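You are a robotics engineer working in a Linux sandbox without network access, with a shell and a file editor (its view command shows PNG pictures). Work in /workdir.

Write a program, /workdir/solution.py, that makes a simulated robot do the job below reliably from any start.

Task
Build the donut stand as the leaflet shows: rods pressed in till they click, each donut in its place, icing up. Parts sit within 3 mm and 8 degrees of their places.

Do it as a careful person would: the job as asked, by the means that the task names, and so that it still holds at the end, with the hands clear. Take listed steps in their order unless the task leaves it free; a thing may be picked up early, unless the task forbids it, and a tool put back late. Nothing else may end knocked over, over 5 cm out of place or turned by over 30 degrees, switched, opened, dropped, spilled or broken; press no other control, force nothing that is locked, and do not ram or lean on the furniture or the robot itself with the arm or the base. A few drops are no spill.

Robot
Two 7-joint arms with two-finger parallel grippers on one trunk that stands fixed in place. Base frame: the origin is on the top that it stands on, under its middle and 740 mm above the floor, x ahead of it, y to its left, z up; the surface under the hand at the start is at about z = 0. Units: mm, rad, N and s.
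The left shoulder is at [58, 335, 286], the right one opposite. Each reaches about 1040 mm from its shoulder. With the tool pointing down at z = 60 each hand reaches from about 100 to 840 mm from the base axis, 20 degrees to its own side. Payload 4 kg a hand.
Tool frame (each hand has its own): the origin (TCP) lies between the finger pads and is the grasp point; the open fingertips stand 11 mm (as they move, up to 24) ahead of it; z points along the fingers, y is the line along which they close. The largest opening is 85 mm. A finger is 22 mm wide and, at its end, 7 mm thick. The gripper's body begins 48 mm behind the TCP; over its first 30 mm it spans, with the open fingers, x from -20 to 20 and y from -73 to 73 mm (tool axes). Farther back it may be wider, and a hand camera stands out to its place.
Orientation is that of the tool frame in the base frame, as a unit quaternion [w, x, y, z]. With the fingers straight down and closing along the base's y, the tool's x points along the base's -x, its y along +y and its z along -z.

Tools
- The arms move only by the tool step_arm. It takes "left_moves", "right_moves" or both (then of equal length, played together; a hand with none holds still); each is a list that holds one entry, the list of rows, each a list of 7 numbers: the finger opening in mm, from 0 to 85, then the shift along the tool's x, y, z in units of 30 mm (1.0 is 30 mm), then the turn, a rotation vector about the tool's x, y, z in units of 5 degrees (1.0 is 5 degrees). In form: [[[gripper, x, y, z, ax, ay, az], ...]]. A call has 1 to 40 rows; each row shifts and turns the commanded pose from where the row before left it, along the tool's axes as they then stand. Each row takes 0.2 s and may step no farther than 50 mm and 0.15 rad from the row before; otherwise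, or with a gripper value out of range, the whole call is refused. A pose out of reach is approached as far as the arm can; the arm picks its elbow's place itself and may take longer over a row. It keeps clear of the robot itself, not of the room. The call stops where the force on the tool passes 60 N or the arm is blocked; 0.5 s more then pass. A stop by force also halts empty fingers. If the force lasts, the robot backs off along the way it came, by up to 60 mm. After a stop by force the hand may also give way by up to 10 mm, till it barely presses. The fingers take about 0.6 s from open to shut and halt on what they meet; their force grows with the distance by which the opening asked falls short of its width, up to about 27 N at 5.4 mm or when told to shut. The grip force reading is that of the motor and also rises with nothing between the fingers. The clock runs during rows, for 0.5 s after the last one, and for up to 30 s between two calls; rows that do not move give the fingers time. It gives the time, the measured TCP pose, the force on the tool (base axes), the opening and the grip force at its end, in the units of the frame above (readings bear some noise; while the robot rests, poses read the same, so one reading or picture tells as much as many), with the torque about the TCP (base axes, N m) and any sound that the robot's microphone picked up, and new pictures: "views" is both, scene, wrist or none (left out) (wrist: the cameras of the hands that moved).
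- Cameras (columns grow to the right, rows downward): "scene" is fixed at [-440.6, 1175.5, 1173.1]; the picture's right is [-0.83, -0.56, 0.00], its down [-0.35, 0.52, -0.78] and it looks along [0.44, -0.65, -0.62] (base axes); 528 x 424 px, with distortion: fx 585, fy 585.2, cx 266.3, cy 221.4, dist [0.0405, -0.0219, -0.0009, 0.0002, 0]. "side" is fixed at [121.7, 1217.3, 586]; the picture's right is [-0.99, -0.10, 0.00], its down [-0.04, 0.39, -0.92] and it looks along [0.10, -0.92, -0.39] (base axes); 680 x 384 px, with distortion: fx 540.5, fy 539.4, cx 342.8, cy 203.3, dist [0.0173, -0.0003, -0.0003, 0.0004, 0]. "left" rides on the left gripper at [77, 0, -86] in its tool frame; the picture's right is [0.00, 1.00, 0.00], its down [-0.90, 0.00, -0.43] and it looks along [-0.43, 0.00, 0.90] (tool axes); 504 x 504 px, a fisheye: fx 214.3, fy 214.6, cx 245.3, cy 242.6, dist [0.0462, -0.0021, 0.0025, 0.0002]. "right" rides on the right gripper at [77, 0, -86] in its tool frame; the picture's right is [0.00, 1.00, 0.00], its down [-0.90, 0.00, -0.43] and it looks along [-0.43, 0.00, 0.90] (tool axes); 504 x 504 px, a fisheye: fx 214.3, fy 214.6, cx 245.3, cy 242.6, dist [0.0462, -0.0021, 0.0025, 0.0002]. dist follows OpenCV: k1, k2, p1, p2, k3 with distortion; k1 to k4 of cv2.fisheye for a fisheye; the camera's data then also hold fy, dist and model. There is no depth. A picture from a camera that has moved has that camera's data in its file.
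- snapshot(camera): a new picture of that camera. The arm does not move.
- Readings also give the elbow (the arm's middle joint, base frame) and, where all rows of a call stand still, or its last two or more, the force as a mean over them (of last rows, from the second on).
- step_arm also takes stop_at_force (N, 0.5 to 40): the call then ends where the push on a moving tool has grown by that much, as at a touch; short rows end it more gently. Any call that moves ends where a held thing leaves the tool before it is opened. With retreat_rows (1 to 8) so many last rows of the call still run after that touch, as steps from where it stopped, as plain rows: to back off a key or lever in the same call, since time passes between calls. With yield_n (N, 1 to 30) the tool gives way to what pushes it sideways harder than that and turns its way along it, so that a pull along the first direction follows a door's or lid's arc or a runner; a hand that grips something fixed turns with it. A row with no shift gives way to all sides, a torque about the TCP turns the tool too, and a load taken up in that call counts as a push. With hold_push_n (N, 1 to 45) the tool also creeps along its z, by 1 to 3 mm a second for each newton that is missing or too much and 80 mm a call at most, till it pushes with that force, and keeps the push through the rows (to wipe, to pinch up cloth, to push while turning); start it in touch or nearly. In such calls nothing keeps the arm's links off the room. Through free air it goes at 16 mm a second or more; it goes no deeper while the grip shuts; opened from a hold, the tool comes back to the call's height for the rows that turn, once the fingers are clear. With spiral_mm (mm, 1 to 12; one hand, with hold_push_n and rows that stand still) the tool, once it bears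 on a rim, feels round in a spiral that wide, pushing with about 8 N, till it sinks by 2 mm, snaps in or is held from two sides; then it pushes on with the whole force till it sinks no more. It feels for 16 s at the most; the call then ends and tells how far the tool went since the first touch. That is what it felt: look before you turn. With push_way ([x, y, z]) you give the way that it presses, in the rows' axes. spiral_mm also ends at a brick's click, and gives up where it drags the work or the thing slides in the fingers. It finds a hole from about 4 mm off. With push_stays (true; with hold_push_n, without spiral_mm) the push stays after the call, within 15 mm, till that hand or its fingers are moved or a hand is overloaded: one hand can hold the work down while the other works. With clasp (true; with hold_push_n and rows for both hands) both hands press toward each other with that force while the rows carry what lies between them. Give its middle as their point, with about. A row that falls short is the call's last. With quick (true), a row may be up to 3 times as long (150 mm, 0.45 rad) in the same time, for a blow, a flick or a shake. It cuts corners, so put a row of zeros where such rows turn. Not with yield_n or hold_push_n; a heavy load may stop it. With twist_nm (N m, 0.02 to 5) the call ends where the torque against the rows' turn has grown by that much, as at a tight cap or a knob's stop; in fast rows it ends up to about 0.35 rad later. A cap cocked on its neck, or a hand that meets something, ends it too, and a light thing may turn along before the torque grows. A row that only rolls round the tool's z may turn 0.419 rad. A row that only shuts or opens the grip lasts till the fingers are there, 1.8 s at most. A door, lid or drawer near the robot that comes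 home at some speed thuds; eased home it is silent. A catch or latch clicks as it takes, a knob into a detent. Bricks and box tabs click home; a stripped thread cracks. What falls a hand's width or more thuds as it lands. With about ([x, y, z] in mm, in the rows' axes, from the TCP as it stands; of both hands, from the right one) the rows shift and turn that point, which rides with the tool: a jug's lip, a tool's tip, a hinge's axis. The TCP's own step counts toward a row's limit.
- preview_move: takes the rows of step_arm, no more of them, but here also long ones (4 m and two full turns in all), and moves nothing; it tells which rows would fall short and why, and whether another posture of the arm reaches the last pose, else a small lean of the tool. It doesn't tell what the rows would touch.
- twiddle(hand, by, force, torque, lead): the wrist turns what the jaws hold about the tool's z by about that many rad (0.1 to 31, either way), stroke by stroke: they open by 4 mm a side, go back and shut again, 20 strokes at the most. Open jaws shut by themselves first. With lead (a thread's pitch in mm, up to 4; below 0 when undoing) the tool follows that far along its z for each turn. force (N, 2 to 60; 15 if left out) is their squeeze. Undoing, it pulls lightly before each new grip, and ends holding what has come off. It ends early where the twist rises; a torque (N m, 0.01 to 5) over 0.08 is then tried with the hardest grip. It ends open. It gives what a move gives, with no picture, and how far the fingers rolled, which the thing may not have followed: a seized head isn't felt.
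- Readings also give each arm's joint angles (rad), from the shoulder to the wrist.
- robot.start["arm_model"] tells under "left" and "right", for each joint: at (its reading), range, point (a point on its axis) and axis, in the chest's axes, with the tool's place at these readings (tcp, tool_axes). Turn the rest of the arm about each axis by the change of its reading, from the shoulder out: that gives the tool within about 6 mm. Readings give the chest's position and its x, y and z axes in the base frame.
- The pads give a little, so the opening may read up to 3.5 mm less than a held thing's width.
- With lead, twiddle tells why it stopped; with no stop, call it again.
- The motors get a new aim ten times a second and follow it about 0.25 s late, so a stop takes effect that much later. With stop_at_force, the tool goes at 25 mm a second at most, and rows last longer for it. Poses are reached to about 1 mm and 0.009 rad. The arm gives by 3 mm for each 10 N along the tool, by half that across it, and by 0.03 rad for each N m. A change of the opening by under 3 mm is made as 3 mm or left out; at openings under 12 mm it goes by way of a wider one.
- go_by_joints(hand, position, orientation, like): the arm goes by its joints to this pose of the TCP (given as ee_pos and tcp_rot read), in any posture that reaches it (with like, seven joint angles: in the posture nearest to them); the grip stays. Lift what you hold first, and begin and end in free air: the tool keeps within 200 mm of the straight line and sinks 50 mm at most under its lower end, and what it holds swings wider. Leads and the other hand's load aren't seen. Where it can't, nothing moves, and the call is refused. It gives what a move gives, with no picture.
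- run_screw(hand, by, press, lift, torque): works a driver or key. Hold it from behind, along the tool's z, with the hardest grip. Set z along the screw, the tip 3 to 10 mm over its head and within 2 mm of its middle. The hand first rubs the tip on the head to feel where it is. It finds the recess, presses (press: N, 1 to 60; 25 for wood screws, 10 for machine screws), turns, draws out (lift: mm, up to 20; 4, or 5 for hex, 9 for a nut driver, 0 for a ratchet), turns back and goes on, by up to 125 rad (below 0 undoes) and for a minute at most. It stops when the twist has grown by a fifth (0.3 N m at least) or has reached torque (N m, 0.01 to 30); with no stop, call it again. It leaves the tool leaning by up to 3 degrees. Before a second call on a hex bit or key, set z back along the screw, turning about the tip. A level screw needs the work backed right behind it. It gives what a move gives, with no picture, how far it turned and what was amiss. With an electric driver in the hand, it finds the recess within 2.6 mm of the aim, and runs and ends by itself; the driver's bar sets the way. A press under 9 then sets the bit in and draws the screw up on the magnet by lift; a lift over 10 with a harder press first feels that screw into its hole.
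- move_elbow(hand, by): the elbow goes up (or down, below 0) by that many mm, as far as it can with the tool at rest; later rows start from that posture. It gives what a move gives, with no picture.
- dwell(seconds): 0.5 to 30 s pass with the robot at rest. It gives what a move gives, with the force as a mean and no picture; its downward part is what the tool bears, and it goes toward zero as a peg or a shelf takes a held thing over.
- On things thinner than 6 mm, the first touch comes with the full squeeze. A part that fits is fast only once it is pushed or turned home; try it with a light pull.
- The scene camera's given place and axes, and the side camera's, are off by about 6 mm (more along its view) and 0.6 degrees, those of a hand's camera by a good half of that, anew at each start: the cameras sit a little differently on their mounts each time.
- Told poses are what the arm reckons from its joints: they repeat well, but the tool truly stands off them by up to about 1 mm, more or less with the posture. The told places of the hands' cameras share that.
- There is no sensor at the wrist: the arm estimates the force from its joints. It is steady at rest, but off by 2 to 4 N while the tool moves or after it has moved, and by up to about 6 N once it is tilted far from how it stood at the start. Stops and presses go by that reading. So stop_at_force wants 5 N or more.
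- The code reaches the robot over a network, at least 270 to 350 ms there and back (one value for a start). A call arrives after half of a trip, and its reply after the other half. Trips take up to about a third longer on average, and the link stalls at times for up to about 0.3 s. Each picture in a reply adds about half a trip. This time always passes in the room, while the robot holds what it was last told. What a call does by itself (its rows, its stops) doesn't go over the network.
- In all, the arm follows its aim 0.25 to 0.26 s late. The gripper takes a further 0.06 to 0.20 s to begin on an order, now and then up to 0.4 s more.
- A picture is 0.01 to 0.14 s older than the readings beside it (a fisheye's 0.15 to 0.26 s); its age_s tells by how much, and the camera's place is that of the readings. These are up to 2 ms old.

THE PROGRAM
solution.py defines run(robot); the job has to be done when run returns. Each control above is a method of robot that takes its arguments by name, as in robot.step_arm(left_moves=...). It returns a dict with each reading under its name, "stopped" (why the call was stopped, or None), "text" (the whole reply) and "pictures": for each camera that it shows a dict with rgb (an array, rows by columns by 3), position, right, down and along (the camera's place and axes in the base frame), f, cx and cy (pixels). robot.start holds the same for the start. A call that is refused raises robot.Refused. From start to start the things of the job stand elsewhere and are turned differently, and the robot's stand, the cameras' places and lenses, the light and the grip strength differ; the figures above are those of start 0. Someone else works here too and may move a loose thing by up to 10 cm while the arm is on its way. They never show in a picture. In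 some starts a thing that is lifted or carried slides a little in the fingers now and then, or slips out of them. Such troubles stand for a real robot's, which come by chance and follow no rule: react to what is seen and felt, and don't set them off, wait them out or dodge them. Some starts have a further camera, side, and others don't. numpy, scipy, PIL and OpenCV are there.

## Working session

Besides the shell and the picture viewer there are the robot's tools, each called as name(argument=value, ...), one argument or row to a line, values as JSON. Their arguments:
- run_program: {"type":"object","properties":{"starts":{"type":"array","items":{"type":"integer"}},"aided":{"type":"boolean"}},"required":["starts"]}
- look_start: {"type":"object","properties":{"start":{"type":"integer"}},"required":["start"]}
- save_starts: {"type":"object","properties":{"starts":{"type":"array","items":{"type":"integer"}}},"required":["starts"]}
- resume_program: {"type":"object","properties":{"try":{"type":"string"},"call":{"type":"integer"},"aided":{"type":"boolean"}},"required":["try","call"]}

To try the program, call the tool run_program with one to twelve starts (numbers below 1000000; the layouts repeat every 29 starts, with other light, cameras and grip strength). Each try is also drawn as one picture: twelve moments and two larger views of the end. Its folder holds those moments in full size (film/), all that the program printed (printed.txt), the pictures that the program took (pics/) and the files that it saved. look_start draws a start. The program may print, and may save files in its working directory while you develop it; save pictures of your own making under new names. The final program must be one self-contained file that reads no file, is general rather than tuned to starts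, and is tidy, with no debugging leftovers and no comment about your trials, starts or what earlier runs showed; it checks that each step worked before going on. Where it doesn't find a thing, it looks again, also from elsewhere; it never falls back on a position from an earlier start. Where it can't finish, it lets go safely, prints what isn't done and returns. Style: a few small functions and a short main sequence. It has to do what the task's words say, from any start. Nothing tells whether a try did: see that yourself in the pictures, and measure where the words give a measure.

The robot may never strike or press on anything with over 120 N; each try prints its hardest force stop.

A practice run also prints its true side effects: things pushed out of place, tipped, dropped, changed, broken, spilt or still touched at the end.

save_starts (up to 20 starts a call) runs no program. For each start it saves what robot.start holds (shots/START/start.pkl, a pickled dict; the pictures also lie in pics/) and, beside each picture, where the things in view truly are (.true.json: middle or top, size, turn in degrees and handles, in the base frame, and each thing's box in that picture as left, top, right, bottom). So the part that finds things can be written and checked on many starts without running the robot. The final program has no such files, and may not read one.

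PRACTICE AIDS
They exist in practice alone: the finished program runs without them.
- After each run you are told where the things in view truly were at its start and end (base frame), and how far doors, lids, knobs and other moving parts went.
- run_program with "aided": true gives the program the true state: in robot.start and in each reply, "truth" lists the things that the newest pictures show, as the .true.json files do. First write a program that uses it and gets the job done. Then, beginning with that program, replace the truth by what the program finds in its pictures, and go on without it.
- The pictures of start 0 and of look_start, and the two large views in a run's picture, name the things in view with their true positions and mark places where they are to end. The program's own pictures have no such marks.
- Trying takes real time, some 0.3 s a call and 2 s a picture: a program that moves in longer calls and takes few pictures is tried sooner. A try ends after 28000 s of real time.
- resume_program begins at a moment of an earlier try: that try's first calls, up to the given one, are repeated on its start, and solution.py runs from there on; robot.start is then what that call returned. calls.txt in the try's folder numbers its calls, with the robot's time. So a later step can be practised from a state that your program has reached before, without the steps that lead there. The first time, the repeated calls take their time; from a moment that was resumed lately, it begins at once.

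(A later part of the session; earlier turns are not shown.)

```bash
cd /workdir && cat src/p8*.py src/p9*.py
```

```text
# ---------------------------------------------------------------- taking a part


@dataclass
class Load:
    """A part in a hand, and the heading from which it was taken; its foot lies at inside, in the tool frame."""
    arm: Arm
    part: Part
    grasp: Grasp
    heading: float
    inside: np.ndarray
    way: Approach = None

    def foot(self):
        return self.arm.point + self.arm.turn.apply(self.inside)

    def found_at(self, foot):
        self.inside = self.arm.turn.inv().apply(foot - self.arm.point)

    def bring(self, foot, stride=40, **feel):
        """Moves the foot to a point, from where the readings put it now."""
        return self.arm.move(self.arm.aim + foot - self.foot(), stride, **feel)

    def sightings(self):
        """Where a donut shows between the fingers."""
        if self.part.kind != 'donut':
            return []
        return [place for _, place in spot_rings(self.arm.look(), self.part.name, self.foot() + 21 * UP, 10)]

    def is_there(self):
        """A donut is held so lightly that it may be seen where it is not felt."""
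        return self.arm.holds() or bool(self.sightings())


def ways_to(bench, part, holds, blocks):
    """Ways to get the fingers to a part, as cost, side, part, grasp and approach; little room costs."""
    return [(way.cost + hold.cost + 0.5 * (side != bench.busy), side, part, hold, way)
            for side, hold in itertools.product(SIGN, holds) for heading in hold.headings_at(part)
            if (way := approach(side, part, hold, heading, blocks))]


def options(bench, goal):
    """Ways to a part that suits the goal, by which the hand also has room to set it there."""
    parts, found = [part for part in bench.loose if part.name == goal.name], []
    if parts and parts[0].lying and goal.kind == 'rod':
        return ways_to(bench, parts[0], grasps(parts[0]), bench.blocks(parts[0]))
    for side, grasp in itertools.product(SIGN, grasps(parts[0]) if parts else []):
        settings = setting(bench, side, parts[0], goal, grasp)
        cost = grasp.cost + 0.3 * (side != bench.busy) + 0.5 * bench.setbacks[goal.name, side, grasp.pitch]
        for part in parts if settings else []:
            blocks, headings = bench.blocks(part), grasp.headings_at(part)
            for way in filter(None, (approach(side, part, grasp, heading, blocks) for heading in headings)):
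                onward = min(s.cost + turning_cost(part, way.heading, s.heading) for s in settings)
                found.append((cost + way.cost + onward, side, part, grasp, way))
    return [choice for choice in found if choice[0] < np.inf]


def measure_lean(picture, rod):
    """A rod that has been handled may lean in its hole."""
    score, top = spot_rod_end(picture, rod.along(1), True)
    note('lean', score, top - rod.along(1))
    if score < 0.5 or apart(top, rod.foot) > rod.height / 6.5:
        raise Trouble('it does not stand where it was sought')
    if apart(top, rod.foot) > 3:
        pivot = rod.foot + 8 * UP
        rod.axis = unit(top - pivot)
        rod.foot = pivot - 8 * rod.axis


def measure_ring(picture, part, reach):
    """Where a disc or donut is, within reach of where it is thought to be."""
    found = spot_rings(picture, part.name, part.foot + UP * min(part.height, 21), reach)
    if not found:
        raise Trouble('it is not where it should be')
    guess = Part(part.name, np.array([*found[0][1][:2], part.foot[2]]))
    pose, share = fit(picture, [(outline(guess, picture), None, 1)], [*guess.foot[:2], 0, guess.foot[2]],
                      [2, 2, 0.01, 0.3], (4, 2))
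    note('ring', found[0][0], guess.foot - part.foot, pose[[0, 1, 3]] - part.foot, share)
    return np.array([*pose[:2], part.foot[2]]) if share > 0.4 else guess.foot


def reach_round(arm, part, grasp, low, up):
    """Lowers the open fingers round the part; beside one that lies they feel for the ground. Gives their place."""
    arm.move(low + 55 * up)
    arm.move(low + 40 * up)
    if not arm.move(arm.aim + low + 8 * part.lying * up - arm.point, 10, stop_at_force=7):
        if not part.is_ring or arm.point[2] > low[2] + 6:
            raise Trouble('the fingers met something')
        arm.move(arm.point + 2 * UP)  # the tray's rim
    if part.lying and not arm.sink(15):
        growth = (fingertip(grasp.opening) - fingertip(grasp.width)) * arm.facing.apply(UP)[2]
        low = arm.point + (1 + growth) * UP
        arm.move(low)
    return low


def shut_gently(arm):
    """Shuts on a donut no farther than it takes to feel it."""
    for opening in (49, 47.5, 46):
        arm.grip(opening + 9, opening + 6, opening + 3, opening)
        felt = np.mean([arm.rest() for _ in range(4)])
        note('felt', opening, arm.width, felt)
        if felt > 0.7:
            break


def close_on(bench, arm, part, grasp, way, look=False):
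    """Shuts the fingers on the part, if asked only after a look at it, and lifts it."""
    (low, turn), up = grasp.pose(part, way.heading), UP if part.lying else part.axis
    arm.face(turn)
    low = reach_round(arm, part, grasp, low, up)
    if look and apart(measure_ring(bench.look(arm, part), part, 15), part.foot) > 4:
        raise Trouble('it is not between the fingers')
    if part.kind == 'donut':
        shut_gently(arm)
    else:
        arm.grip(max(0, grasp.width - 11) if part.lying else 0)  # the tips grow toward the ground as they shut
        arm.rest()
    note('grip', arm.width, arm.squeeze, arm.point - low)
    if not arm.holds() or not -12 < arm.width - grasp.width < 3:
        arm.grip(grasp.opening)
        raise Trouble('the fingers missed it')
    foot = low - (turn * grasp.turn.inv()).apply(grasp.offset)
    arm.load = Load(arm, part, grasp, way.heading, arm.turn.inv().apply(foot - arm.point) * [1, 0, 1])
    bench.loose.remove(part)
    arm.move(low + 25 * up, 8)
    arm.move(arm.aim + way.clear - way.low - 25 * UP)
    arm.move(way.top)


def go_over(bench, choices):
    """Brings an open hand over a part by the cheapest choice that the arm can do; gives arm, part, grasp and way."""
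    for _, side, part, grasp, way in sorted(choices, key=lambda choice: choice[0])[:6]:
        note('take', part.name, side, grasp.pitch, grasp.width, way.heading, way.cost)
        arm = bench.use(side)
        arm.grip(grasp.opening)
        if way.reached_by(arm):
            return arm, part, grasp, way
    raise Trouble('it is not to be seen, or no hand has room at it')


def present(arm, inside, heading, pitch):
    """Takes a hand to its own side of the robot's front, to pass a level rod; gives where it is to go from there."""
    aside = np.array([0.0, SIGN[arm.side], 0.0])
    turn = Rot.from_euler('x', -90 * aside[1], degrees=True) * attitude(heading, pitch)
    point = np.array([430.0, 0.0, 310.0]) - turn.apply(inside)
    if not arm.jump(point + 90 * aside, turn, [point - 70 * aside]):
        raise Trouble('the hands do not get together')
    return point


def change_hands(bench, grasp, inside):
    """The other hand shuts on the rod; then the first lets go and draws back."""
    rod, giver, taker = bench.load.part, bench.load.arm, bench.arms[OTHER[bench.busy]]
    taker.grip(0)
    taker.rest()
    note('passed', taker.width, taker.squeeze, taker.force, giver.force)
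    if not taker.holds():
        raise Trouble('the other hand missed it')
    taker.load, bench.busy = Load(taker, bench.in_rack(rod.name), grasp, 0, inside), taker.side
    giver.grip(40)
    giver.move(giver.aim - 80 * giver.facing.apply(UP))
    taker.move(taker.aim + [0, 100 * SIGN[taker.side], 0])
    giver.park()
    taker.face(attitude(180))


def hand_over(bench):
    """Passes a rod to the other hand, which feels for its free end and takes it there, crosswise to the first."""
    load, giver, taker = bench.load, bench.load.arm, bench.arms[OTHER[bench.busy]]
    taker.grip(0)
    out, ready = np.array([0.0, SIGN[taker.side], 0.0]), present(taker, 50 * UP, 180, 0)
    giver.move(present(giver, load.inside, out[1] * (-90 if load.grasp.pitch > 0 else 90), load.grasp.pitch))
    taker.move(ready)
    if taker.move(ready - 55 * out, CREEP, stop_at_force=TOUCH):
        raise Trouble('its end is not felt')
    pads = giver.point + giver.turn.apply([[x, 0, fingertip(8)] for x in (-11, 11)])
    touch, depth = taker.point, min(40, ((taker.point - pads) @ out).min() - fingertip(0) - 4)
    note('felt end', (touch - load.foot()) @ out - 24, depth)
    taker.move(touch + 4 * out)
    taker.grip(30)
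    taker.move(touch - depth * out, 10, stop_at_force=TOUCH)
    grasp = end_grasp(load.part, (touch - taker.point) @ out)
    change_hands(bench, grasp, grasp.offset)


def turn_round(bench, rod):
    """Draws a rod out of its bush; the other hand takes it by the middle, and hands it back the other way round."""
    bench.update(rod)
    close_on(bench, *go_over(bench, ways_to(bench, rod, [end_grasp(rod, 28)], bench.blocks(rod))))
    load, taker, half = bench.load, bench.arms[OTHER[bench.busy]], rod.height / 2
    taker.grip(36)
    ready = present(taker, 10 * UP, 90 * SIGN[taker.side], 90)
    load.arm.move(present(load.arm, load.inside - half * UP, 180, 0))
    taker.move(ready, 10, stop_at_force=TOUCH)
    change_hands(bench, Grasp(-90, np.array([-10, 0, half]), 8, 30), np.array([-half, 0, 10]))
    hand_over(bench)


def take(bench, goal):
    """Picks up a part for a goal; a rod that lies is passed on, till a hand that can set it holds it by its end."""
    arm, part, grasp, way = go_over(bench, options(bench, goal))
    arm.move(way.low + 70 * UP)
    if part.is_ring:
        part.foot = measure_ring(bench.look(arm, part), part, 25)
    elif part.racked and not bench.measure('rack', bench.look(arm)):
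        raise Trouble('the rack is not where it was')
    if part.kind == 'rod' and not part.lying and bench.setbacks[part.name]:
        measure_lean(arm.look(), part)
    close_on(bench, arm, part, grasp, way, look=part.is_ring)
    if part.kind == 'rod' and part.lying:
        hand_over(bench)
        if all(way.cost > 0.8 for way in setting(bench, bench.busy, bench.load.part, goal, bench.load.grasp)):
            hand_over(bench)


# ---------------------------------------------------------------- setting a part

# where to try for a hole, in turn, with x along the hand's heading
TRIES = sorted(np.vstack([[0, 0, 0], field(-2.6, 2.6, -2.6, 2.6, 1.29)]), key=lambda p: np.hypot(p[0], 1.3 * p[1]))[:22]


def touch_down(load, spot):
    """Touches a rod down on a level spot, to learn how far it stands out of the fingers."""
    load.bring(spot + 28 * UP)
    if load.bring(spot - 10 * UP, CREEP, stop_at_force=TOUCH):
        raise Trouble('the rod does not touch down')
    note('touch', load.foot() - spot, load.arm.force)
    load.found_at(np.array([*load.foot()[:2], spot[2]]))
    load.bring(spot + 4 * UP)


def measure_foot(load):
    """Looks at a held rod's foot against the white base."""
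    picture, (x, y, z) = load.arm.look(), load.foot()
    pose, share = fit(picture, [(outline(Part(load.part.name, load.foot()), picture), BLUE, 1)], [x, y, 0, z],
                      [2, 2, 0.01, 0.01], (4, 2))
    note('foot', spin(-heading_of(load.arm.turn)).apply(pose[[0, 1, 3]] - [x, y, z]), share)
    if share > 0.5:
        load.found_at(pose[[0, 1, 3]])


def thread(load, mouth, depth, above=12):
    """Lowers the foot through the mouth; where it lands on the rim, lifts it and tries a little aside.

    Tells whether it then came to bear on something, short of the depth."""
    arm = load.arm
    for offset in TRIES:
        spot = mouth + spin(heading_of(arm.facing)).apply(offset)
        load.bring(spot + above * UP)
        free = load.bring(spot - 5 * UP, CREEP, stop_at_force=TOUCH) and arm.sink(depth - 5)
        sunk = mouth[2] - load.foot()[2]
        note('tried', offset, spin(-heading_of(arm.facing)).apply(load.foot() - mouth), depth, arm.force)
        if free or sunk > 6:
            return not free
        above = 4 - sunk
        arm.move(arm.aim + 4 * UP)
    raise Trouble('it does not go in')


def release(load):
    load.arm.grip(load.grasp.opening)
    load.arm.move(load.arm.aim + 15 * UP, 8)


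def set_rod(load, goal, mouth):
    """Presses it down till it clicks; if that takes much, it slides up in the fingers till the palm bears on it."""
    arm = load.arm
    touch_down(load, mouth + arm.facing.apply([0, 15, 0]))
    measure_foot(load)
    arm.clicks = 0
    thread(load, mouth, BASE_TOP - SEAT + 3, above=4)
    if not arm.clicks and load.foot()[2] > SEAT + 3.5:
        raise Trouble('it jams in the bush')
    with contextlib.suppress(Trouble):
        while not arm.clicks and arm.force[2] < 50 and arm.point[2] + 48 > goal.height:
            arm.move(arm.aim - 3 * UP)
    note('pressed', arm.point, arm.force)
    arm.move(arm.point)


def set_ring(load, goal, mouth):
    """Leads it down its rod."""
    arm = load.arm
    ahead = spin(heading_of(arm.turn)).apply([1, 0, 0])
    for place in load.sightings()[:1]:
        note('sighted', (place - load.foot()) @ ahead)
        load.found_at(load.foot() + 0.5 * ((place - load.foot()) @ ahead) * ahead)
    level = (load.way.low - load.grasp.offset)[2] + (0.5 if goal.kind == 'disc' else 1.5)
    thread(load, mouth, mouth[2] - level)
    for _ in range(3):
        if load.foot()[2] > level + 4:
            note('bound', load.foot()[2] - level, arm.force)
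            arm.sink(arm.aim[2] - arm.point[2] + load.foot()[2] - level)


def set_on(load, goal, mouth):
    """Lowers a finial onto its rod, or the sign into the slot, till it rests."""
    if not thread(load, mouth, mouth[2] - goal.foot[2] + 5):
        raise Trouble('it does not come to rest in its place')


def is_felt(bench, part):
    """Whether a pinch finds the sign, or a finial's flat figure, which it also turns true to the base."""
    flat = part.figure() if part.kind == 'finial' else part
    arm, _, pinch, way = go_over(bench, ways_to(bench, flat, grasps(flat), bench.blocks(part)))
    if not arm.move(way.low, 10, stop_at_force=7):
        raise Trouble('the fingers met something')
    arm.grip(0)
    note('pinch', arm.width, arm.squeeze, arm.force)
    there = max(0.8, pinch.width - 4) < arm.width < pinch.width + 6
    arm.grip(pinch.opening)
    way.leave(arm)
    return there


def carry(bench, goal, grasp):
    """Brings the load above its goal; gives the way by which it is to go down."""
    load = bench.load
    ways = setting(bench, load.arm.side, load.part, goal, grasp)
    costs = [way.cost + turning_cost(load.part, load.heading, way.heading) for way in ways]
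    for k in np.argsort(costs)[:5]:
        note('set', ways[k].heading, costs[k])
        load.way = ways[k]
        if costs[k] < np.inf and load.way.reached_by(load.arm):
            return load.way
    raise Trouble('its place is out of reach')


def build_in(bench, place):
    """Carries the load to its place, measures the base once more, and sets it there."""
    load, goal = bench.load, bench.goal(bench.load.part.name, place)
< truncated lines 333-407 >
...arm.load.part.name, arm.side, arm.load.grasp.pitch] += 1
            if arm.load.part.lying:
                put_down(bench, arm.load.part)
            else:
                stand_back(bench)
    except Trouble as trouble:
        print(f'Freeing the hand: {trouble}.')
        note('TROUBLE again', trouble)
        if arm.load:
            arm.sink(arm.load.foot()[2])
            release(arm.load)
        arm.rise()


def look_again(bench, name):
    """Finds the loose parts anew, and the base and the rack if they have been moved; gives the pictures."""
    for pictures in look_over(bench, bench.setbacks[name] // 2):
        for which, frame in (('base', bench.base), ('rack', bench.rack)):
            bench.measure(which, min(pictures, key=lambda picture: apart(picture.pose()[0], frame)), least=5)
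        if take_stock(bench, pictures):
            break
    return pictures


def views_of(bench, spot):
    """Pictures of a spot from round about above it, or else from the robot's front; none if no hand gets there."""
    def plan(side, middle, yaw, height):
        turn = attitude(yaw)
        points = middle + circle(90, 4) - turn.apply([77, 0, height])
        gap = min(gap_at(point, turn, 85, bench.blocks()) for point in points)
        return min(best_posture(side, points, turn)[1], (gap - 25) / 50) - height / 1000, turn, points

    sides = sorted(SIGN, key=lambda side: -SIGN[side] * spot[1])
    for shift, side in itertools.product((0, 70, 140), sides):
        middle = spot + shift * unit([400, 0, spot[2]] - spot)
        room, turn, points = max((plan(side, middle, yaw, height) for yaw in ALL_ROUND for height in (115, 165, 230)),
                                 key=lambda found: found[0])
        if room > -0.2 and bench.use(side).jump(aloft(side, points[0], turn, 290), turn, points):
            arm = bench.arms[side]
            pictures = [arm.look() for point in points if arm.move(point)]
            arm.rise()
            return pictures
    return []


def as_it_lies(bench, name, middle, turn):
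    """A part that is not upright, from its middle and its turn; a sign that is nearly level lies flat."""
    (kind, _, height, _), (across, normal, axis) = KIT[name], turn.as_matrix().T
    yaw = bearing_of(axis)
    if kind == 'sign' and abs(normal[2]) > 0.98 and middle[2] < bench.floor(middle) + 6:
        axis = unit(axis * [1, 1, 0])
    elif kind == 'sign':
        yaw += np.degrees(np.arctan(across[2] / (across @ np.cross(UP, axis))))
    return Part(name, middle - (11 if kind == 'finial' else height / 2) * axis, yaw, axis)


def pose_at(bench, name, spot, others):
    """The pose in which a part shows best about a spot, seen past the others: its score, middle and turn."""
    spot = np.array([*spot[:2], 20])
    views = [view.behind(others) for view in views_of(bench, spot)]
    return climb(views, name, climb(views, name, spot, 16)[1], 2) if views else (0, spot, spin(0))


def measure_stray(bench, name, spot):
    """The part as it lies about a spot, or a finial or the sign as it stands there; None if it is not there."""
    home, (score, middle, turn) = bench.in_rack(name), pose_at(bench, name, spot, bench.parts_but(name))
    rise, yaw, is_home = turn.apply(UP)[2], bearing_of(turn.apply([1, 0, 0])), apart(middle, home.foot) < 7
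    note('stray', name, score, middle, turn.apply(UP), yaw)
    if score < 0.15 or (home.kind == 'rod' and abs(rise) > 0.75):
        return None
    if is_home and (abs(rise) > 0.75 if name == 'sign' else rise > 0.75 and np.cos(np.radians(yaw - home.yaw)) > 0.97):
        return home
    if rise < 0.75:
        return as_it_lies(bench, name, middle, turn)
    return Part(name, np.array([*middle[:2], bench.floor(middle)]), yaw)


def find_stray(bench, pictures, goal):
    """Looks for a part that may have fallen, and works it free; a finial or the sign is also stood up."""
    now = [picture.behind(bench.parts_but(goal.name)) for picture in pictures]
    spots = [*spot_strays(now, bench.first_pictures, goal.name, bench.mishap)[:3], bench.mishap]
    part = next(filter(None, (measure_stray(bench, goal.name, spot) for spot in spots)), None)
    for turn in range(5):
        if not part or part.racked:
            return part
        bench.update(part)
        is_stuck = part.lying and turn == 0 and np.linalg.norm(bench.mishap - part.along(0.5)) < 80
        if not is_stuck and (part.kind == 'rod' or not part.lying) and options(bench, goal):
            return part
        place = part.kind != 'rod' and not is_stuck and resting_place(bench, part)
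        part = shift(bench, place) if place else shove(bench, part)
        part = measure_stray(bench, goal.name, part.along(0.2 if part.kind == 'finial' else 0.5))
    raise Trouble('it does not come free')


def resting_place(bench, part):
    """Where a stray can be stood, else laid so that it can; a finial that stands cramped is moved by its figure."""
    def cost(*stages):
        bench.update(stages[0])
        first = min((choice[0] for choice in options(bench, stages[1])), default=np.inf)
        return first + (cost(*stages[1:]) if len(stages) > 2 and first < np.inf else 0)

    def laid(spot, yaw):
        axis = spin(yaw).apply([1, 0, 0])
        return Part(name, spot + HALF_THICKNESS[part.kind] * UP - part.height / 2 * axis, yaw, axis)

    def stood(spot):
        return bench.in_rack(name) if name == 'sign' else Part(name, spot)

    name, spots = part.name, [*at(bench.rack, [[x, 45, RACK_TOP] for x in (-37, 37)])]
    spots += [np.mean(bench.tray, 0)] * (name != 'sign')  # the sign would not show on the tray
    direct = [(part, stood(spot)) for spot in spots if name != 'sign' or part.axis[2] in (0, 1)]
    if name != 'sign' and not part.lying:
        direct = [(part.figure(), Part(name, spot, yaw).figure()) for spot in spots for yaw in (90, 180, 270)]
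    detours = [(part, laid(spot, yaw), stood(spot)) for spot in spots for yaw in range(0, 360, 45) if part.lying]
    for routes in filter(None, (direct, detours)):
        least, route = min(((cost(*route), route) for route in routes), key=lambda found: found[0])
        bench.update(route[0])
        if least < np.inf:
            return route[1]
    return None


def shift(bench, goal):
    """Takes a stray and sets it down as the goal, which it gives back."""
    take(bench, goal)
    if goal.kind == 'finial' and not goal.lying:
        bench.load.grasp.slack = 34  # wide enough to let the figure out
    if goal.racked:
        stand_back(bench)
    else:
        put_down(bench, goal)
    return goal


def shoves(bench, part):
    """Where shut fingertips might be set, behind a part or on its back, with the push from there and its cost."""
    def gain(push):
        gaps = [clearance(body + share * push, blocks) for share in np.linspace(0, 1, 7)]
        return (min(40, gaps[-1]) + 3 * (min(gaps) - gaps[0])) / 5 - np.linalg.norm(push) / 50

    blocks, body = bench.blocks(part), np.array([part.along(share) for share in (0, 0.5, 1)])
    middle, half = part.along(0.17 if part.kind == 'finial' else 0.5), HALF_THICKNESS[part.kind]
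    corners = np.vstack([body + part.axes(0).apply([0, side * part.width / 2, 0]) for side in (-1, 1)])
    for way in circle(1, 16):
        push, back = max((length * way for length in (45, 90, 135)), key=gain), ((middle - corners) @ way).max() + 15
        behind = middle - back * way
        behind[2] = max(corners[:, 2].min() - half, bench.floor(behind))
        if behind[2] < middle[2]:
            yield Part(part.name, behind + 10 * UP, bearing_of(way)), push, np.random.uniform(0, 2) - gain(push)
        yield Part(part.name, middle + half * UP, bearing_of(way)), push, (1 if part.kind == 'rod' else 7) - gain(push)


def shove(bench, part):
    """Moves a part that lies too cramped to be taken toward open ground; gives it as it should lie now."""
    tips = [Grasp(p, tip_offset(p, 0, 0), 0, 0, (0, 90, 180, 270), abs(p) / 40) for p in (0, -20, 20, -35, 35)]
    blocks, pushes, choices = bench.blocks(part), {}, []
    for start, push, cost in shoves(bench, part):
        pushes[start] = push
        for more, side, _, tip, way in ways_to(bench, start, tips, blocks):
            if all(gap_at(way.low + s * push, way.turn, 0, blocks, start.foot[0]) > 1 for s in (0.3, 0.6, 1)):
                choices.append((cost + more, side, start, tip, way))
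    arm, start, _, way = go_over(bench, choices)
    if not (arm.sink(way.clear[2] - way.low[2] - 6) and arm.sink(14)):
        arm.move(arm.point - 1.5 * UP)
    before = arm.point
    arm.move(arm.aim + pushes[start], 4, stop_at_force=10)
    note('drag', pushes[start], arm.force, arm.point - way.low)
    moved = Part(part.name, part.foot + 0.7 * (arm.point - before), part.yaw, part.axis)
    arm.rise()
    return moved


def open_ground(bench, grasp):
    """A place for the ring in the hand, away from other parts and best on the tray, where the hand has most room."""
    def merit(place):
        room = len(setting(bench, bench.busy, ring, place, grasp))
        return room > 0, min(45, clearance(place.foot[None], bench.blocks())), place.foot[2] < RACK_TOP, room

    ring, spots = bench.load.part, [*bench.tray, *at(bench.rack, [[x, 60, RACK_TOP] for x in (-70, 0, 70)])]
    return max((Part(ring.name, spot) for spot in spots), key=merit)


def lift_out(bench, ring, lean):
    """Takes a ring that leans along its x, best across that, and lets go of it on open ground, where it falls flat."""
    holds = [Grasp(p, tip_offset(p, ring.width, above, along), ring.width, 16, (askew, askew + 180),
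                   abs(p) / 60 + cost + 5 * lean ** 2 * np.sin(np.radians(askew)) + np.random.uniform(0, 0.3))
             for p in (0, -20, 20, -36, 36) for askew in range(0, 180, 20)
             for above, along, cost in ((3, 0, 0), (3, -6, 0.5), (3, 6, 0.5), (8, 0, 1))]
    close_on(bench, *go_over(bench, ways_to(bench, ring, holds, bench.blocks(ring))))
    bench.load.grasp.headings = ALL_ROUND
    place = open_ground(bench, bench.load.grasp)
    put_down(bench, Part(ring.name, place.foot + 18 * UP))


def turn_over(bench, donut):
    """Stands a donut on its rim on the tray, takes a new hold with the hand more upright, and tips it on from there."""
    take(bench, donut)
    load, arm, pitch = bench.load, bench.load.arm, bench.load.grasp.pitch
    middle = load.inside + load.grasp.turn.inv().apply(donut.height / 2 * UP)
    leaning, upright = (Grasp(p, [22, 0, 27] - attitude(0, p).apply(middle), donut.width, 13)
                        for p in (pitch + 90, pitch + 52))
    spot = open_ground(bench, upright)
    leaning.headings = [way.heading for way in setting(bench, arm.side, donut, spot, upright)]
    way = carry(bench, spot, leaning)
    arm.move(way.low, 10)
    if not arm.rows_through([upright.pose(spot, way.heading)]):
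        raise Trouble('there is no room to turn it over')
    arm.grip(leaning.opening)
    arm.glide(*upright.pose(spot, way.heading))
    shut_gently(arm)
    arm.move(arm.aim + 8 * UP)
    arm.glide(way.low + 8 * UP, way.turn)
    arm.move(way.low + 3 * UP)
    release(load)
    way.leave(arm)


def right_ring(bench, ring):
    """Looks closely at a ring that has moved, and rights it if need be; tells whether it was handled."""
    others = [part for part in bench.built + bench.rings(settled=True) if part.kind != 'disc' or ring.kind == 'disc']
    score, middle, turn = pose_at(bench, ring.name, ring.foot, others)
    axis, floor = turn.apply(UP), bench.floor(middle)
    is_flat = abs(axis[2]) > 0.92 and middle[2] < floor + ring.height / 2 + 7
    is_plain = is_flat and floor != BASE_TOP and ring in bench.loose and apart(ring.foot, middle) < 12
    note('stray ring', ring.name, score, middle, axis, floor, is_flat, is_plain)
    if score < 0.2 or bench.pile(middle):
        return False
    if is_plain and ring.name != 'dough':
        bench.settled.append(ring.foot)
        return False
    if is_plain and floor == TRAY_TOP and options(bench, ring):
        turn_over(bench, ring)
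    else:
        ring = Part(ring.name, np.array([*middle[:2], max(floor, middle[2] - 12)]), bearing_of(axis))
        bench.loose = [part for part in bench.loose if not part.is_ring or apart(part.foot, middle) > 20] + [ring]
        lift_out(bench, ring, np.hypot(*axis[:2]))
    return True


def right_rings(bench, pictures, name):
    """Sees to it that all discs and donuts lie flat and icing up; one that does not show so is sought in any pose."""
    earlier = [picture.behind(Part(name, spot) for spot in bench.tray) for picture in bench.first_pictures]
    bench.settled = [spot for spot in bench.settled if apart(spot, bench.mishap) > 20]
    for _ in range(5):
        now = [picture.behind(part for part in bench.loose if part.is_ring) for picture in pictures]
        spots = [] if bench.is_complete() else spot_strays(now, earlier, name, bench.mishap)[:2]
        moved = sorted(bench.rings(settled=False), key=lambda ring: ring.name != 'dough')
        if not any(right_ring(bench, ring) for ring in [Part(name, spot) for spot in spots] + moved):
            return
        pictures = look_again(bench, name)


def make_good(bench, name, place):
    """Looks again after a mishap. A part that has not strayed is sought in the rack, a rod also loose in its bush."""
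    pictures = look_again(bench, name)
    goal = bench.goal(name, place)
    if not goal.is_ring:
        in_bush = goal.kind == 'rod' and bench.setbacks[name] % 2 == 0
        bench.update(find_stray(bench, pictures, goal) or (goal if in_bush else bench.in_rack(name)))
    elif bench.setbacks[name] % 5 or not options(bench, goal):  # now and then, go on with another one
        right_rings(bench, pictures, name)


# ---------------------------------------------------------------- the job


def do_step(bench, name, place):
    """Builds one part in; after a mishap it frees the hand, looks again and begins anew."""
    last = None
    for _ in range(10):
        try:
            if isinstance(last, Silent):
                turn_round(bench, bench.goal(name, place))
            else:
                if last:
                    make_good(bench, name, place)
                take(bench, bench.goal(name, place))
            return build_in(bench, place)
        except Trouble as trouble:
            last = trouble
            print(f'The {name} ({place}): {trouble}.')
            note('TROUBLE', trouble)
            bench.setbacks[name] += 1
            free_hand(bench)
    raise Trouble(f'the {name} could not be built in')


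def run(robot):
    bench = Bench(robot)
    try:
        survey(bench)
        for name, place in STEPS:
            do_step(bench, name, place)
    except Trouble as trouble:
        print(f'Stopped: {trouble}. Not done:', ', '.join(f'{n} ({p})' for n, p in STEPS[len(bench.built):]))
    else:
        print('The donut stand is built.')
    for arm in bench.arms.values():
        arm.park()
```

```bash
cd /workdir && cat src/p6*.py src/p7*.py
```

```text
# ---------------------------------------------------------------- choosing how to take and set a part

ROBOT_BLOCKS = [(0, 0, 0, 0, 0, 58, 80), (-20, 0, 0, 95, 34, 0, 110), (-100, 0, 0, 100, 0, 25, 2000),
                (60, 330, 0, 0, 0, 56, 400), (60, -330, 0, 0, 0, 56, 400)]
ALL_ROUND = tuple(range(0, 360, 20))
FINIAL_PITCHES = (0, -12, 12, -24, 24, -34)


@dataclass
class Grasp:
    """A way to hold a part. The offset leads from its foot to the TCP, with x along the camera's heading."""
    pitch: float
    offset: np.ndarray
    width: float
    slack: float
    headings: tuple = ALL_ROUND
    cost: float = 0.0
    twist: float = 0.0

    @property
    def turn(self):
        return attitude(0, self.pitch) * spin(self.twist)

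    @property
    def opening(self):
        return min(85, self.width + self.slack)

    def headings_at(self, part):
        return self.headings if not part.lying else (0, 180) if part.kind == 'rod' else (0,)

    def pose(self, part, heading):
        """The TCP and the tool's turn at the part; for a lying rod, heading 180 makes the other end its foot."""
        if part.lying and heading:
            part, heading = Part(part.name, part.along(1), part.yaw + 180, -part.axis), 0
        return part.foot + part.axes(heading).apply(self.offset), part.axes(heading) * self.turn


@dataclass
class Approach:
    """A vertical way down to a part or its place: from top by clear to low."""
    cost: float
    heading: float
    turn: Rot
    top: np.ndarray
    clear: np.ndarray
    low: np.ndarray

    def reached_by(self, arm):
        """Brings the hand to clear, if it can go on from there."""
        return arm.jump(self.top, self.turn, [self.clear, self.low]) and arm.move(self.clear)

    def leave(self, arm):
        """Takes the hand straight up, and on to the top."""
        arm.move(np.array([*arm.aim[:2], self.clear[2]]))
        arm.move(self.top)


def tip_offset(pitch, width, above, along=0.0):
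    """The offset that brings the pads' lowest corners so far above the part's foot."""
    lean = np.radians(abs(pitch))
    return np.array([along - pitch / 7, 0, above + fingertip(width) * np.cos(lean) + 11 * np.sin(lean)])


def lying_grasp(part, pitch, spot, cost):
    """A hold at a spot along the part, the pads' corners just off the ground; at pitch 90 the hand points down."""
    corner = attitude(0, pitch).apply([-11 * np.sign(90 - pitch), 0, fingertip(part.width)])
    headings = (90, 270) if part.kind == 'sign' else ALL_ROUND
    return Grasp(pitch, [HALF_THICKNESS[part.kind] - 1.5, 0, spot] - corner, part.width, 14, headings, cost)


def lying_grasps(part):
    """With the flatter ones, a finial or the sign can also be stood up."""
    if part.kind == 'rod':
        return [lying_grasp(part, p, spot, (90 - p) / 30 + abs(spot - part.height / 2) / 40)
                for p in (90, 75, 60, 45) for spot in range(50, part.height - 20, 13)]
    if part.kind == 'finial':
        spots = (45, 18), (55, 18), (35, 18), (70, 18), (90, 11), (110, 4), (125, 4), (90, 20), (90, 2)
        return [lying_grasp(part, p, spot, k / 6) for k, (p, spot) in enumerate(spots)]
    spots = (40, 33), (35, 33), *itertools.product((50, 70, 90, 110, 130), (8, 18, 29))
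    return [lying_grasp(part, p, spot, abs(spot - 18) / 30) for p, spot in spots] + [
        Grasp(90, np.array([1.5 - fingertip(part.height), aside, part.height / 2]), part.height, 14, (), twist=twist)
        for aside in (0, -20, 20) for twist in (90, 270)]


def end_grasp(rod, depth):
    """A hold in line with a rod, with so much of it between the fingers."""
    return Grasp(0, (rod.height - depth + fingertip(rod.width)) * UP, rod.width, 30)


def grasps(part):
    if part.lying:
        return lying_grasps(part)
    if part.kind == 'rod':
        return [Grasp(p, part.height * UP - attitude(0, p).apply([-0.6 * p, 0, -43]), 8, 30, cost=abs(p) / 20)
                for p in (0, -10, 10, -20, 20)]
    if part.kind == 'finial' and part.axis[2] < 1:
        return [Grasp(p, tip_offset(p, 3, 48), 3, 34, (0, 180), abs(p) / 50) for p in FINIAL_PITCHES]
    if part.kind == 'finial':
        return [Grasp(p, tip_offset(p, 23, 4), 23, 14, (askew, 180 + askew), abs(p) / 50 + abs(askew) / 60)
                for p in FINIAL_PITCHES for askew in (0, -12, 12, -22, 22)]
    if part.kind == 'sign':
        faces = [Grasp(p, tip_offset(p, 6, 25, -np.sign(p) * end), 6, 10, (0, 180))
                 for p, end in ((14, 29), (20, 29), (20, 22), (26, 22), (32, 15), (35, 18)) for p in (p, -p)]
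        return faces + [Grasp(p, tip_offset(p, 72, 26), 72, 13, (90, 270)) for p in (12, 20, 30, 36, -30, -38)]
    costs = {-48: 0, -42: 0.2} if part.name == 'dough' else {-36: 0, -28: 0.1, 0: 0.2, -15: 0.3}
    return [Grasp(p, tip_offset(p, part.width, 2 if part.kind == 'disc' else 3), part.width, 13, cost=cost)
            for p, cost in costs.items()]


def gap_at(point, turn, opening, blocks, free_to=0.0):
    """How far the hand stays from the blocks and from the leaflet that leans at the back, behind free_to."""
    points = point + turn.apply(hull(opening))
    if points[hull(opening)[:, 2] < -40, 2].min() < TRAY_TOP + 3:
        return 0
    leaflet = 0.85 * (max(435, free_to) + 0.6 * points[:, 2] - points[:, 0])
    return min(clearance(points, blocks), leaflet[points[:, 2] < 275].min(initial=100))


def approach(side, part, grasp, heading, blocks):
    """The approach to the part from a heading, or None where the arm or the hand has no room."""
    low, turn = grasp.pose(part, heading)
    tops = [(apart(block, low), block[6]) for block in blocks if block[6] < 300] + [(0, part.along(1)[2])]
    clear = low + UP * max(60, max(top for distance, top in tops if distance < 130) + 15 - part.foot[2])
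    top = aloft(side, clear, turn, max(160, *(top for _, top in tops)) + 60 + grasp.offset[2])
    room = best_posture(side, [top, clear, low], turn)[1]
    other_arm = (85, -480 * SIGN[side], 0, 10, 150, 75, 2000)
    free_to = max(part.foot[0], part.along(1)[0]) + min(part.width / 2, 27)
    feeling = low + 3 * part.lying * UP
    gap = gap_at(feeling, turn, grasp.opening, [*blocks, other_arm], free_to) if room > -0.04 else 0
    cost = 6 / (max(gap, 0) + 1) + 0.15 / (max(room, 0) + 0.1) + 8 * part.lying * abs(turn.apply([0, 1, 0])[2])
    return Approach(cost, heading, turn, top, clear, low) if gap > 1.5 else None


def let_go_early(goal, grasp, rod):
    """How far above its place a ring must be let go, so that the rod does not reach the hand."""
    points = grasp.offset + grasp.turn.apply(hull(grasp.width))
    roof = points[np.hypot(points[:, 0], points[:, 1]) < 8, 2].min(initial=500)
    return max(0.0, rod.foot[2] + rod.height + 6 - roof - goal.foot[2])


def setting(bench, side, part, goal, grasp):
    """The approaches to a part's goal; with one that was taken lying, the hand may come low over the slabs."""
    blocks = bench.blocks(part if part.home else None) + (bench.slabs() if part.lying else [])
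    early = let_go_early(goal, grasp, pile[0]) if goal.is_ring and (pile := bench.pile(goal.foot)) else 0
    raised = Part(goal.name, goal.foot + early * UP, goal.yaw, goal.axis)
    ways = [way for heading in grasp.headings_at(goal) if (way := approach(side, raised, grasp, heading, blocks))]
    for way in ways:
        way.cost += early / 25
    return ways


def turning_cost(part, taken, set_down):
    """Finials must keep their front; the sign reads the same from both sides."""
    return 0 if taken == set_down or part.lying else {'finial': np.inf, 'sign': 3}.get(part.kind, 0)


# ---------------------------------------------------------------- the bench


class Bench:
    """What is known of the bench: the base, the rack, the loose parts and those that are built in."""

    def __init__(self, robot):
        self.arms = {side: Arm(robot, side) for side in SIGN}
        self.base = self.rack = self.busy = self.mishap = None
        self.loose, self.built, self.fences, self.tray, self.settled, self.first_pictures = [], [], [], [], [], []
        self.setbacks = collections.Counter()

    @property
    def load(self):
        return self.arms[self.busy].load

    def use(self, side):
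        """Gives the arm, with the other out of its way."""
        if self.busy != side:
            self.arms[OTHER[side]].park()
        self.busy = side
        return self.arms[side]

    def is_complete(self):
        return len(self.loose) + len(self.built) == len(STEPS)

    def rings(self, settled):
        """The loose discs and donuts that are known to lie flat and icing up, or the others."""
        return [part for part in self.loose if part.is_ring
                and settled == (part.name != 'dough' and any(apart(part.foot, spot) < 10 for spot in self.settled))]

    def parts_but(self, name):
        """The parts that might be taken for this one; a rod may lie on top of others."""
        return [part for part in self.loose + self.built
                if part.name != name and (KIT[name][0] != 'rod' or part.kind == 'rod')]

    def update(self, part):
        """Notes where a loose part, of which there is only one, is now."""
        self.loose = [other for other in self.loose if other.name != part.name] + [part]

    def slabs(self):
        x, y, _ = at(self.rack, [0, -25, 0])
        return [(*self.base, 144, 67, 0, BASE_TOP), (x, y, self.rack[2], 104, 114, 0, RACK_TOP)]

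    def blocks(self, without=None):
        """What the hand has to keep clear of as it goes for a part, leaving out that part and what it rests on."""
        parts = [part for part in self.loose + self.built if part is not without]
        ground = min(self.floor(without.along(share)) for share in (0.1, 0.5)) if without else np.inf
        slabs = [slab for slab in self.slabs() if slab[6] > ground]
        pegs = [(x, y, 0, 0, 0, 3, z + 10) for x, y, z in at(self.rack, PEGS)] if without and without.lying else []
        fences = [fence for fence in self.fences if not without or clearance(without.foot[None], [fence]) > 30]
        return ROBOT_BLOCKS + fences + slabs + pegs + [block for part in parts for block in part.blocks()]

    def look(self, arm, without=None):
        """A picture in which what the parts hide is marked."""
        return arm.look().behind(part for part in self.loose + self.built if part is not without)

    def floor(self, place):
        """The height of what a part would lie on."""
        for frame, edge in ((self.rack, RACK_EDGE), (self.base, BASE_EDGE)):
            local, corners = within(frame, place), edge[:, 0]
            if (local > corners.min(0))[:2].all() and (local < corners.max(0))[:2].all():
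                return corners[0, 2]
        return TRAY_TOP if not self.tray or min(apart(place, spot) for spot in self.tray) < 62 else 0.0

    def in_rack(self, name):
        return Part(name, at(self.rack, KIT[name][3]), self.rack[2], racked=True)

    def pile(self, place):
        """What is built in at a place, from the rod on."""
        return [part for part in self.built if apart(part.foot, place) < 10]

    def goal(self, name, place):
        """The part as it is to sit."""
        kind = KIT[name][0]
        foot = at(self.base, [*BUSHES.get(place, SLOT), SEAT if kind in ('rod', 'sign') else BASE_TOP])
        pile = self.pile(foot)
        if kind == 'finial':
            foot[2] = pile[0].foot[2] + pile[0].height - CAP_DEPTH
        elif kind in ('disc', 'donut'):
            foot[2] += sum(part.height for part in pile[1:])
        return Part(name, foot, self.base[2])

    def measure(self, which, picture, least=0.0):
        """Measures the base or the rack anew, with what stands on it; tells whether it was found.

        A shift of less than the least is put down to the picture."""
        old, in_rack = getattr(self, which), [part for part in self.loose if part.racked]
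        riders, *ways = (self.built, fit_base, spot_base) if which == 'base' else (in_rack, fit_rack, spot_rack)
        frame, share = locate(picture, old, *ways)
        note(which, frame - old, share)
        if share > 0.45 and apart(frame, old) >= least:
            for part in riders:
                part.foot, part.yaw = at(frame, within(old, part.foot)), part.yaw + frame[2] - old[2]
            setattr(self, which, frame)
        return share > 0.45


def calibration_views(bench, side):
    """Poses above the base from well spread headings, as pairs of a high and a low point."""
    middle, chosen = at(bench.base, [0, 0, BASE_TOP]), []
    for pitch, count in ((0, 3), (-30, 2)):
        views = []
        for yaw in range(0, 360, 15):
            turn = attitude(yaw, pitch)
            low = aloft(side, middle - turn.apply([50, 0, 110]), turn, 0)
            high = aloft(side, low, turn, 250)
            if (turn.inv().apply(middle - low)[0] > 20 and best_posture(side, [high, low], turn)[1] > 0.1
                    and min(gap_at(p, turn, 85, bench.blocks()) for p in (low, (low + high) / 2)) > 20):
                views.append((yaw, turn, high, low))
        chosen += max(itertools.combinations(views, min(count, len(views))), key=lambda group: min(
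            (abs((a[0] - b[0] + 180) % 360 - 180) for a, b in itertools.combinations(group, 2)), default=0))
    return chosen


def calibrate_arm(bench, side):
    arm, pictures, poses = bench.use(side), [], []
    for _, turn, high, low in calibration_views(bench, side):
        if not (arm.swing(high, turn, [low]) and arm.reaches([low])):
            continue
        for point in ([high, low] if not pictures else [low]):
            arm.move(point)
            picture = arm.look()
            frame = spot_base(picture, bench.base, 120)[1]
            pose, share = fit(picture, [(BRASS_EDGE, BLUE, 1)], [*frame, 0], [4, 4, 2, 4])
            if share > 0.6:
                pictures.append(picture)
                poses.append(pose)
        arm.move(high)
    if len(pictures) > 1:
        arm.mounting[:], bench.base = calibrate(pictures, poses)
    note('calibrated', side, len(pictures), arm.mounting, bench.base)


def look_over(bench, first=0):
    """Pictures of the whole bench from high above: each time round there are more, from other places."""
    pictures = []
    for x, shift in np.roll([(330, 0), (260, 150), (400, -150)], -first, 0):
        for side, y in (('right', -620), ('right', -200), ('left', 220)):
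            arm = bench.use(side)
            if arm.jump(np.array([x, y + shift, 330.0]), attitude(180)):
                pictures.append(arm.look().behind(bench.built))
        yield pictures


def clearest(spot, pictures):
    return max((spot(p, [270, p.pose()[0][1]], 260) for p in pictures), key=lambda found: found[0])


def find_rings(bench, pictures, name):
    """Where discs or donuts of a kind show, each with a rank that favours a view from right above."""
    floor, rise = (RACK_TOP, 11) if name == 'disc' else (TRAY_TOP, 21)
    for picture in pictures:
        camera = picture.pose()[0]
        for score, place in spot_rings(picture, name, np.array([270, camera[1], floor + rise]), 300):
            place = camera + (place - camera) * (bench.floor(place) + rise - camera[2]) / (place[2] - camera[2])
            if score > 0.47:
                yield score - apart(place, camera) / 1500, Part(name, place - rise * UP)


def take_stock(bench, pictures):
    """Finds the loose parts anew; tells whether all are there."""
    done = [part.name for part in bench.built]
    bench.loose = [bench.in_rack(name) for name, (*_, home) in KIT.items() if home and name not in done]
    names = 'disc' if done.count('disc') < 3 else 'dough', 'chocolate', 'strawberry', 'vanilla'
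    found = [sighting for name in names for sighting in find_rings(bench, pictures, name)]
    for _, ring in sorted(found, key=lambda sighting: -sighting[0]):
        if (sum(part.name == ring.name for part in bench.loose + bench.built) < 3
                and all(apart(ring.foot, part.foot) > 36 for part in bench.loose if part.is_ring)):
            bench.loose.append(ring)
    note('stock', bench.rack, len(bench.loose) + len(bench.built))
    return bench.is_complete()


def survey(bench):
    """Finds everything from high above and calibrates both cameras on the base."""
    for arm in bench.arms.values():
        arm.rise()
    for pictures in look_over(bench):
        (base_score, bench.base), (rack_score, bench.rack) = (clearest(s, pictures) for s in (spot_base, spot_rack))
        note('survey', base_score, rack_score)
        if take_stock(bench, pictures) and base_score > 0.5 and rack_score > 0.75:
            break
    if base_score < 0.4 or rack_score < 0.6:
        raise Trouble('the base or the rack is not to be seen')
    left = max(part.foot[1] for part in bench.loose)
    right = at(bench.rack, RACK_EDGE[:, 0])[:, 1].min()
    bench.fences = [(300, left + 295, 0, 500, 200, 0, 100), (300, right - 230, 0, 500, 200, 0, 70)]
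    for side in SIGN:
        calibrate_arm(bench, side)
    bench.rack = clearest(spot_rack, pictures)[1]
    take_stock(bench, pictures)
    bench.tray = [part.foot for part in bench.loose if part.kind == 'donut']
    bench.settled = [part.foot for part in bench.loose if part.is_ring]
    bench.first_pictures = [picture.behind(part for part in bench.loose if part.racked) for picture in pictures]
```

```bash
cd /workdir && sed -n 328,372p src/p8*.py; sed -n 1,45p src/p9*.py; cat src/p1*.py
```

```text
def build_in(bench, place):
    """Carries the load to its place, measures the base once more, and sets it there."""
    load, goal = bench.load, bench.goal(bench.load.part.name, place)
    level = max((part.along(1)[2] for part in bench.pile(goal.foot)), default=BASE_TOP)
    setter = set_ring if goal.is_ring else set_rod if goal.kind == 'rod' else set_on
    try:
        carry(bench, goal, load.grasp)
        load.bring(np.array([*goal.foot[:2], level + (55 if level == BASE_TOP else 35)]))
        bench.measure('base', bench.look(load.arm).behind([Part(goal.name, load.foot(), goal.yaw)]))
        goal = bench.goal(goal.name, place)
        load.arm.face(load.grasp.pose(goal, load.way.heading)[1])
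        setter(load, goal, np.array([*goal.foot[:2], level]))
    except Slipped:
        if goal.kind == 'rod' or apart(load.foot(), goal.foot) > 8:
            raise
        print(f'The {goal.name} slipped above its place.')
    release(load)
    check(bench, goal, load.arm, load.way)


def is_seen(picture, ring, below):
    """Whether a ring shows in its place; as white icing may glare, it is enough if it hides the ring below."""
    def shows(part):
        return bool(spot_rings(picture, part.name, part.foot + min(part.height, 21) * UP, 8))

    return shows(ring) or (ring.name == 'vanilla' and not shows(below))


def check(bench, part, arm, way):
    """Counts the part as built in, if a ring is then seen in its place, a rod has clicked, or the others are felt."""
    arm.move(np.array([*arm.aim[:2], way.clear[2]]))
    pile = bench.pile(part.foot)
    bench.built.append(part)
    bench.measure('base', bench.look(arm), least=3)
    seen = part.is_ring and is_seen(arm.look(), part, pile[-1])
    way.leave(arm)
    if not (seen if part.is_ring else arm.clicks if part.kind == 'rod' else is_felt(bench, part)):
        bench.built.remove(part)
        raise Silent('it did not click') if part.kind == 'rod' else Trouble('it is not in its place')


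# ---------------------------------------------------------------- making mishaps good


def put_down(bench, goal):
    """Sets the load down on level ground."""
    load = bench.load
    way = carry(bench, goal, load.grasp)
    load.arm.sink(way.clear[2] - way.low[2] + 6)
    release(load)
    way.leave(load.arm)


def stand_back(bench):
    """Sets the load down in its place in the rack, or a ring where it lay."""
    load, name = bench.load, bench.load.part.name
    home = bench.in_rack(name) if load.part.home else load.part
    way = carry(bench, home, load.grasp)
    if home.home:
        load.bring(home.foot + 60 * UP)
        bench.measure('rack', bench.look(load.arm))
        home = bench.in_rack(name)
    if home.kind == 'rod':
        touch_down(load, at(bench.rack, [home.home[0] + 16, home.home[1], RACK_TOP]))
    thread(load, home.foot + 12 * UP, 17 if home.home else 12, above=16)
    release(load)
    way.leave(load.arm)


def free_hand(bench):
    """Gets the working hand empty and above everything; a load that can't go back is let go where it touches down."""
    arm = bench.arms[bench.busy]
    bench.mishap = arm.point
    try:
        bench.arms[OTHER[arm.side]].park()
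        arm.rise()
        if arm.load:
            bench.setbacks[arm.load.part.name, arm.side, arm.load.grasp.pitch] += 1
            if arm.load.part.lying:
                put_down(bench, arm.load.part)
            else:
                stand_back(bench)
    except Trouble as trouble:
        print(f'Freeing the hand: {trouble}.')
        note('TROUBLE again', trouble)
        if arm.load:
"""Builds the donut stand: rods, discs, donuts, finials and sign, in the leaflet's order."""
import collections
import contextlib
import functools
import itertools
from dataclasses import dataclass

import cv2
import numpy as np
from scipy.optimize import least_squares
from scipy.spatial.transform import Rotation as Rot

# ---------------------------------------------------------------- the kit (mm, degrees)

UP = np.array([0.0, 0.0, 1.0])
BASE_TOP, RACK_TOP, TRAY_TOP = 24.0, 20.0, 5.0
BUSHES = {'left': (-95, 16), 'middle': (0, 16), 'right': (95, 16)}
SLOT = (0, -51.1)
PEGS = [(x, y, RACK_TOP) for step, y in ((75, 0), (70, -70)) for x in (-step, 0, step)]
SEAT = 8.0
CAP_DEPTH, FIGURE_LEAN = 13.0, 9.5
HALF_THICKNESS = {'rod': 4.0, 'finial': 11.5, 'sign': 3.0}

# name: kind, width, height, place in the rack
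KIT = {
    'short rod': ('rod', 8, 100, (-70, 64, 4)),
    'medium rod': ('rod', 8, 126, (0, 64, 4)),
    'long rod': ('rod', 8, 152, (70, 64, 4)),
    'horseshoe': ('finial', 23, 65, (-70, -70, RACK_TOP)),
    'trophy': ('finial', 23, 65, (0, -70, RACK_TOP)),
    'rose': ('finial', 23, 65, (70, -70, RACK_TOP)),
    'sign': ('sign', 72, 37, (0, -120, 4)),
    'disc': ('disc', 56, 11, None),
    'chocolate': ('donut', 54, 26, None),
    'strawberry': ('donut', 54, 26, None),
    'vanilla': ('donut', 54, 26, None),
    'dough': ('donut', 54, 26, None),  # any donut that lies icing down
}
STEPS = [
    ('medium rod', 'left'), ('long rod', 'middle'), ('short rod', 'right'),
    ('disc', 'left'), ('disc', 'middle'), ('disc', 'right'),
    ('strawberry', 'left'), ('chocolate', 'middle'), ('vanilla', 'right'),
    ('vanilla', 'left'), ('strawberry', 'middle'), ('chocolate', 'right'),
    ('chocolate', 'left'), ('vanilla', 'middle'), ('strawberry', 'middle'),
    ('rose', 'right'), ('horseshoe', 'left'), ('trophy', 'middle'),
    ('sign', 'slot'),
]


class Trouble(Exception):
    """A step did not go as it should."""


class Slipped(Trouble):
    """The load has left the fingers."""


class Silent(Trouble):
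    """A rod has not clicked; only one of its two like ends does."""


class Part:
    """A part of the kit; foot is the middle of its underside, axis the way from there to its top."""

    def __init__(self, name, foot, yaw=0.0, axis=UP, racked=False):
        self.name, self.foot, self.yaw, self.axis, self.racked = name, foot, yaw, axis, racked
        self.kind, self.width, self.height, self.home = KIT[name]
        self.is_ring, self.lying = self.kind in ('disc', 'donut'), axis[2] < 0.75

    def along(self, share):
        return self.foot + share * self.height * self.axis

    def axes(self, heading):
        """Its own axes, turned about its z by the heading."""
        tilt = np.arccos(self.axis[2]) * spin(bearing_of(self.axis)).apply([0, 1, 0])
        return Rot.from_rotvec(tilt) * spin(self.yaw + heading)

    def figure(self):
        """A standing finial, reckoned along its flat figure, which leans back."""
        axis = Rot.from_euler('xz', [-FIGURE_LEAN, self.yaw], degrees=True).apply(UP)
        return Part(self.name, self.foot + spin(self.yaw).apply([0, -6.7, 0]), self.yaw, axis)

    def blocks(self):
        """Upright rounded boxes round it: x, y, yaw, half length, half width, radius, top."""
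        if self.axis[2] < 1:
            middle, top = self.along(0.5), max(self.foot[2], self.along(1)[2]) + 4
            return [(*middle[:2], bearing_of(self.axis), apart(self.foot, middle), 0, self.width / 2, top)]
        x, y, z = self.foot
        if self.kind == 'sign':
            return [(x, y, self.yaw, 36, 3, 0, z + self.height)]
        if self.kind == 'finial':
            return [(x, y, 0, 0, 0, 11.5, z + 22), (x, y, self.yaw, 21, 7, 0, z + self.height)]
        if self.kind == 'donut':
            return [(x, y, 0, 0, 0, 27, z + 19), (x, y, 0, 0, 0, 21, z + self.height)]
        return [(x, y, 0, 0, 0, self.width / 2, z + self.height)]

    def shells(self):
        """Point sets whose convex hulls hold it."""
        for x, y, yaw, length, width, radius, top in self.blocks():
            rim = circle(radius + 2, 12) + np.sign(circle(1, 12)) * [length, width, 0]
            yield at((x, y, yaw), [*(rim + self.foot[2] * UP), *(rim + top * UP)])


def spin(yaw):
    return Rot.from_euler('z', yaw, degrees=True)


def at(frame, points):
    """Points given in a frame (x, y, yaw) on the table, in the robot's base frame."""
    return spin(frame[2]).apply(np.array(points, float)) + [frame[0], frame[1], 0]


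def within(frame, points):
    """The reverse of at."""
    return spin(-frame[2]).apply(points - np.array([frame[0], frame[1], 0]))


def circle(radius, count=24):
    return radius * spin((np.arange(count)[:, None] + 0.5) * 360 / count).apply([1, 0, 0])


def bearing_of(way):
    return np.degrees(np.arctan2(way[1], way[0]))


def unit(v):
    return v / np.linalg.norm(v, axis=-1, keepdims=True)


def apart(a, b):
    return float(np.hypot(a[0] - b[0], a[1] - b[1]))
```

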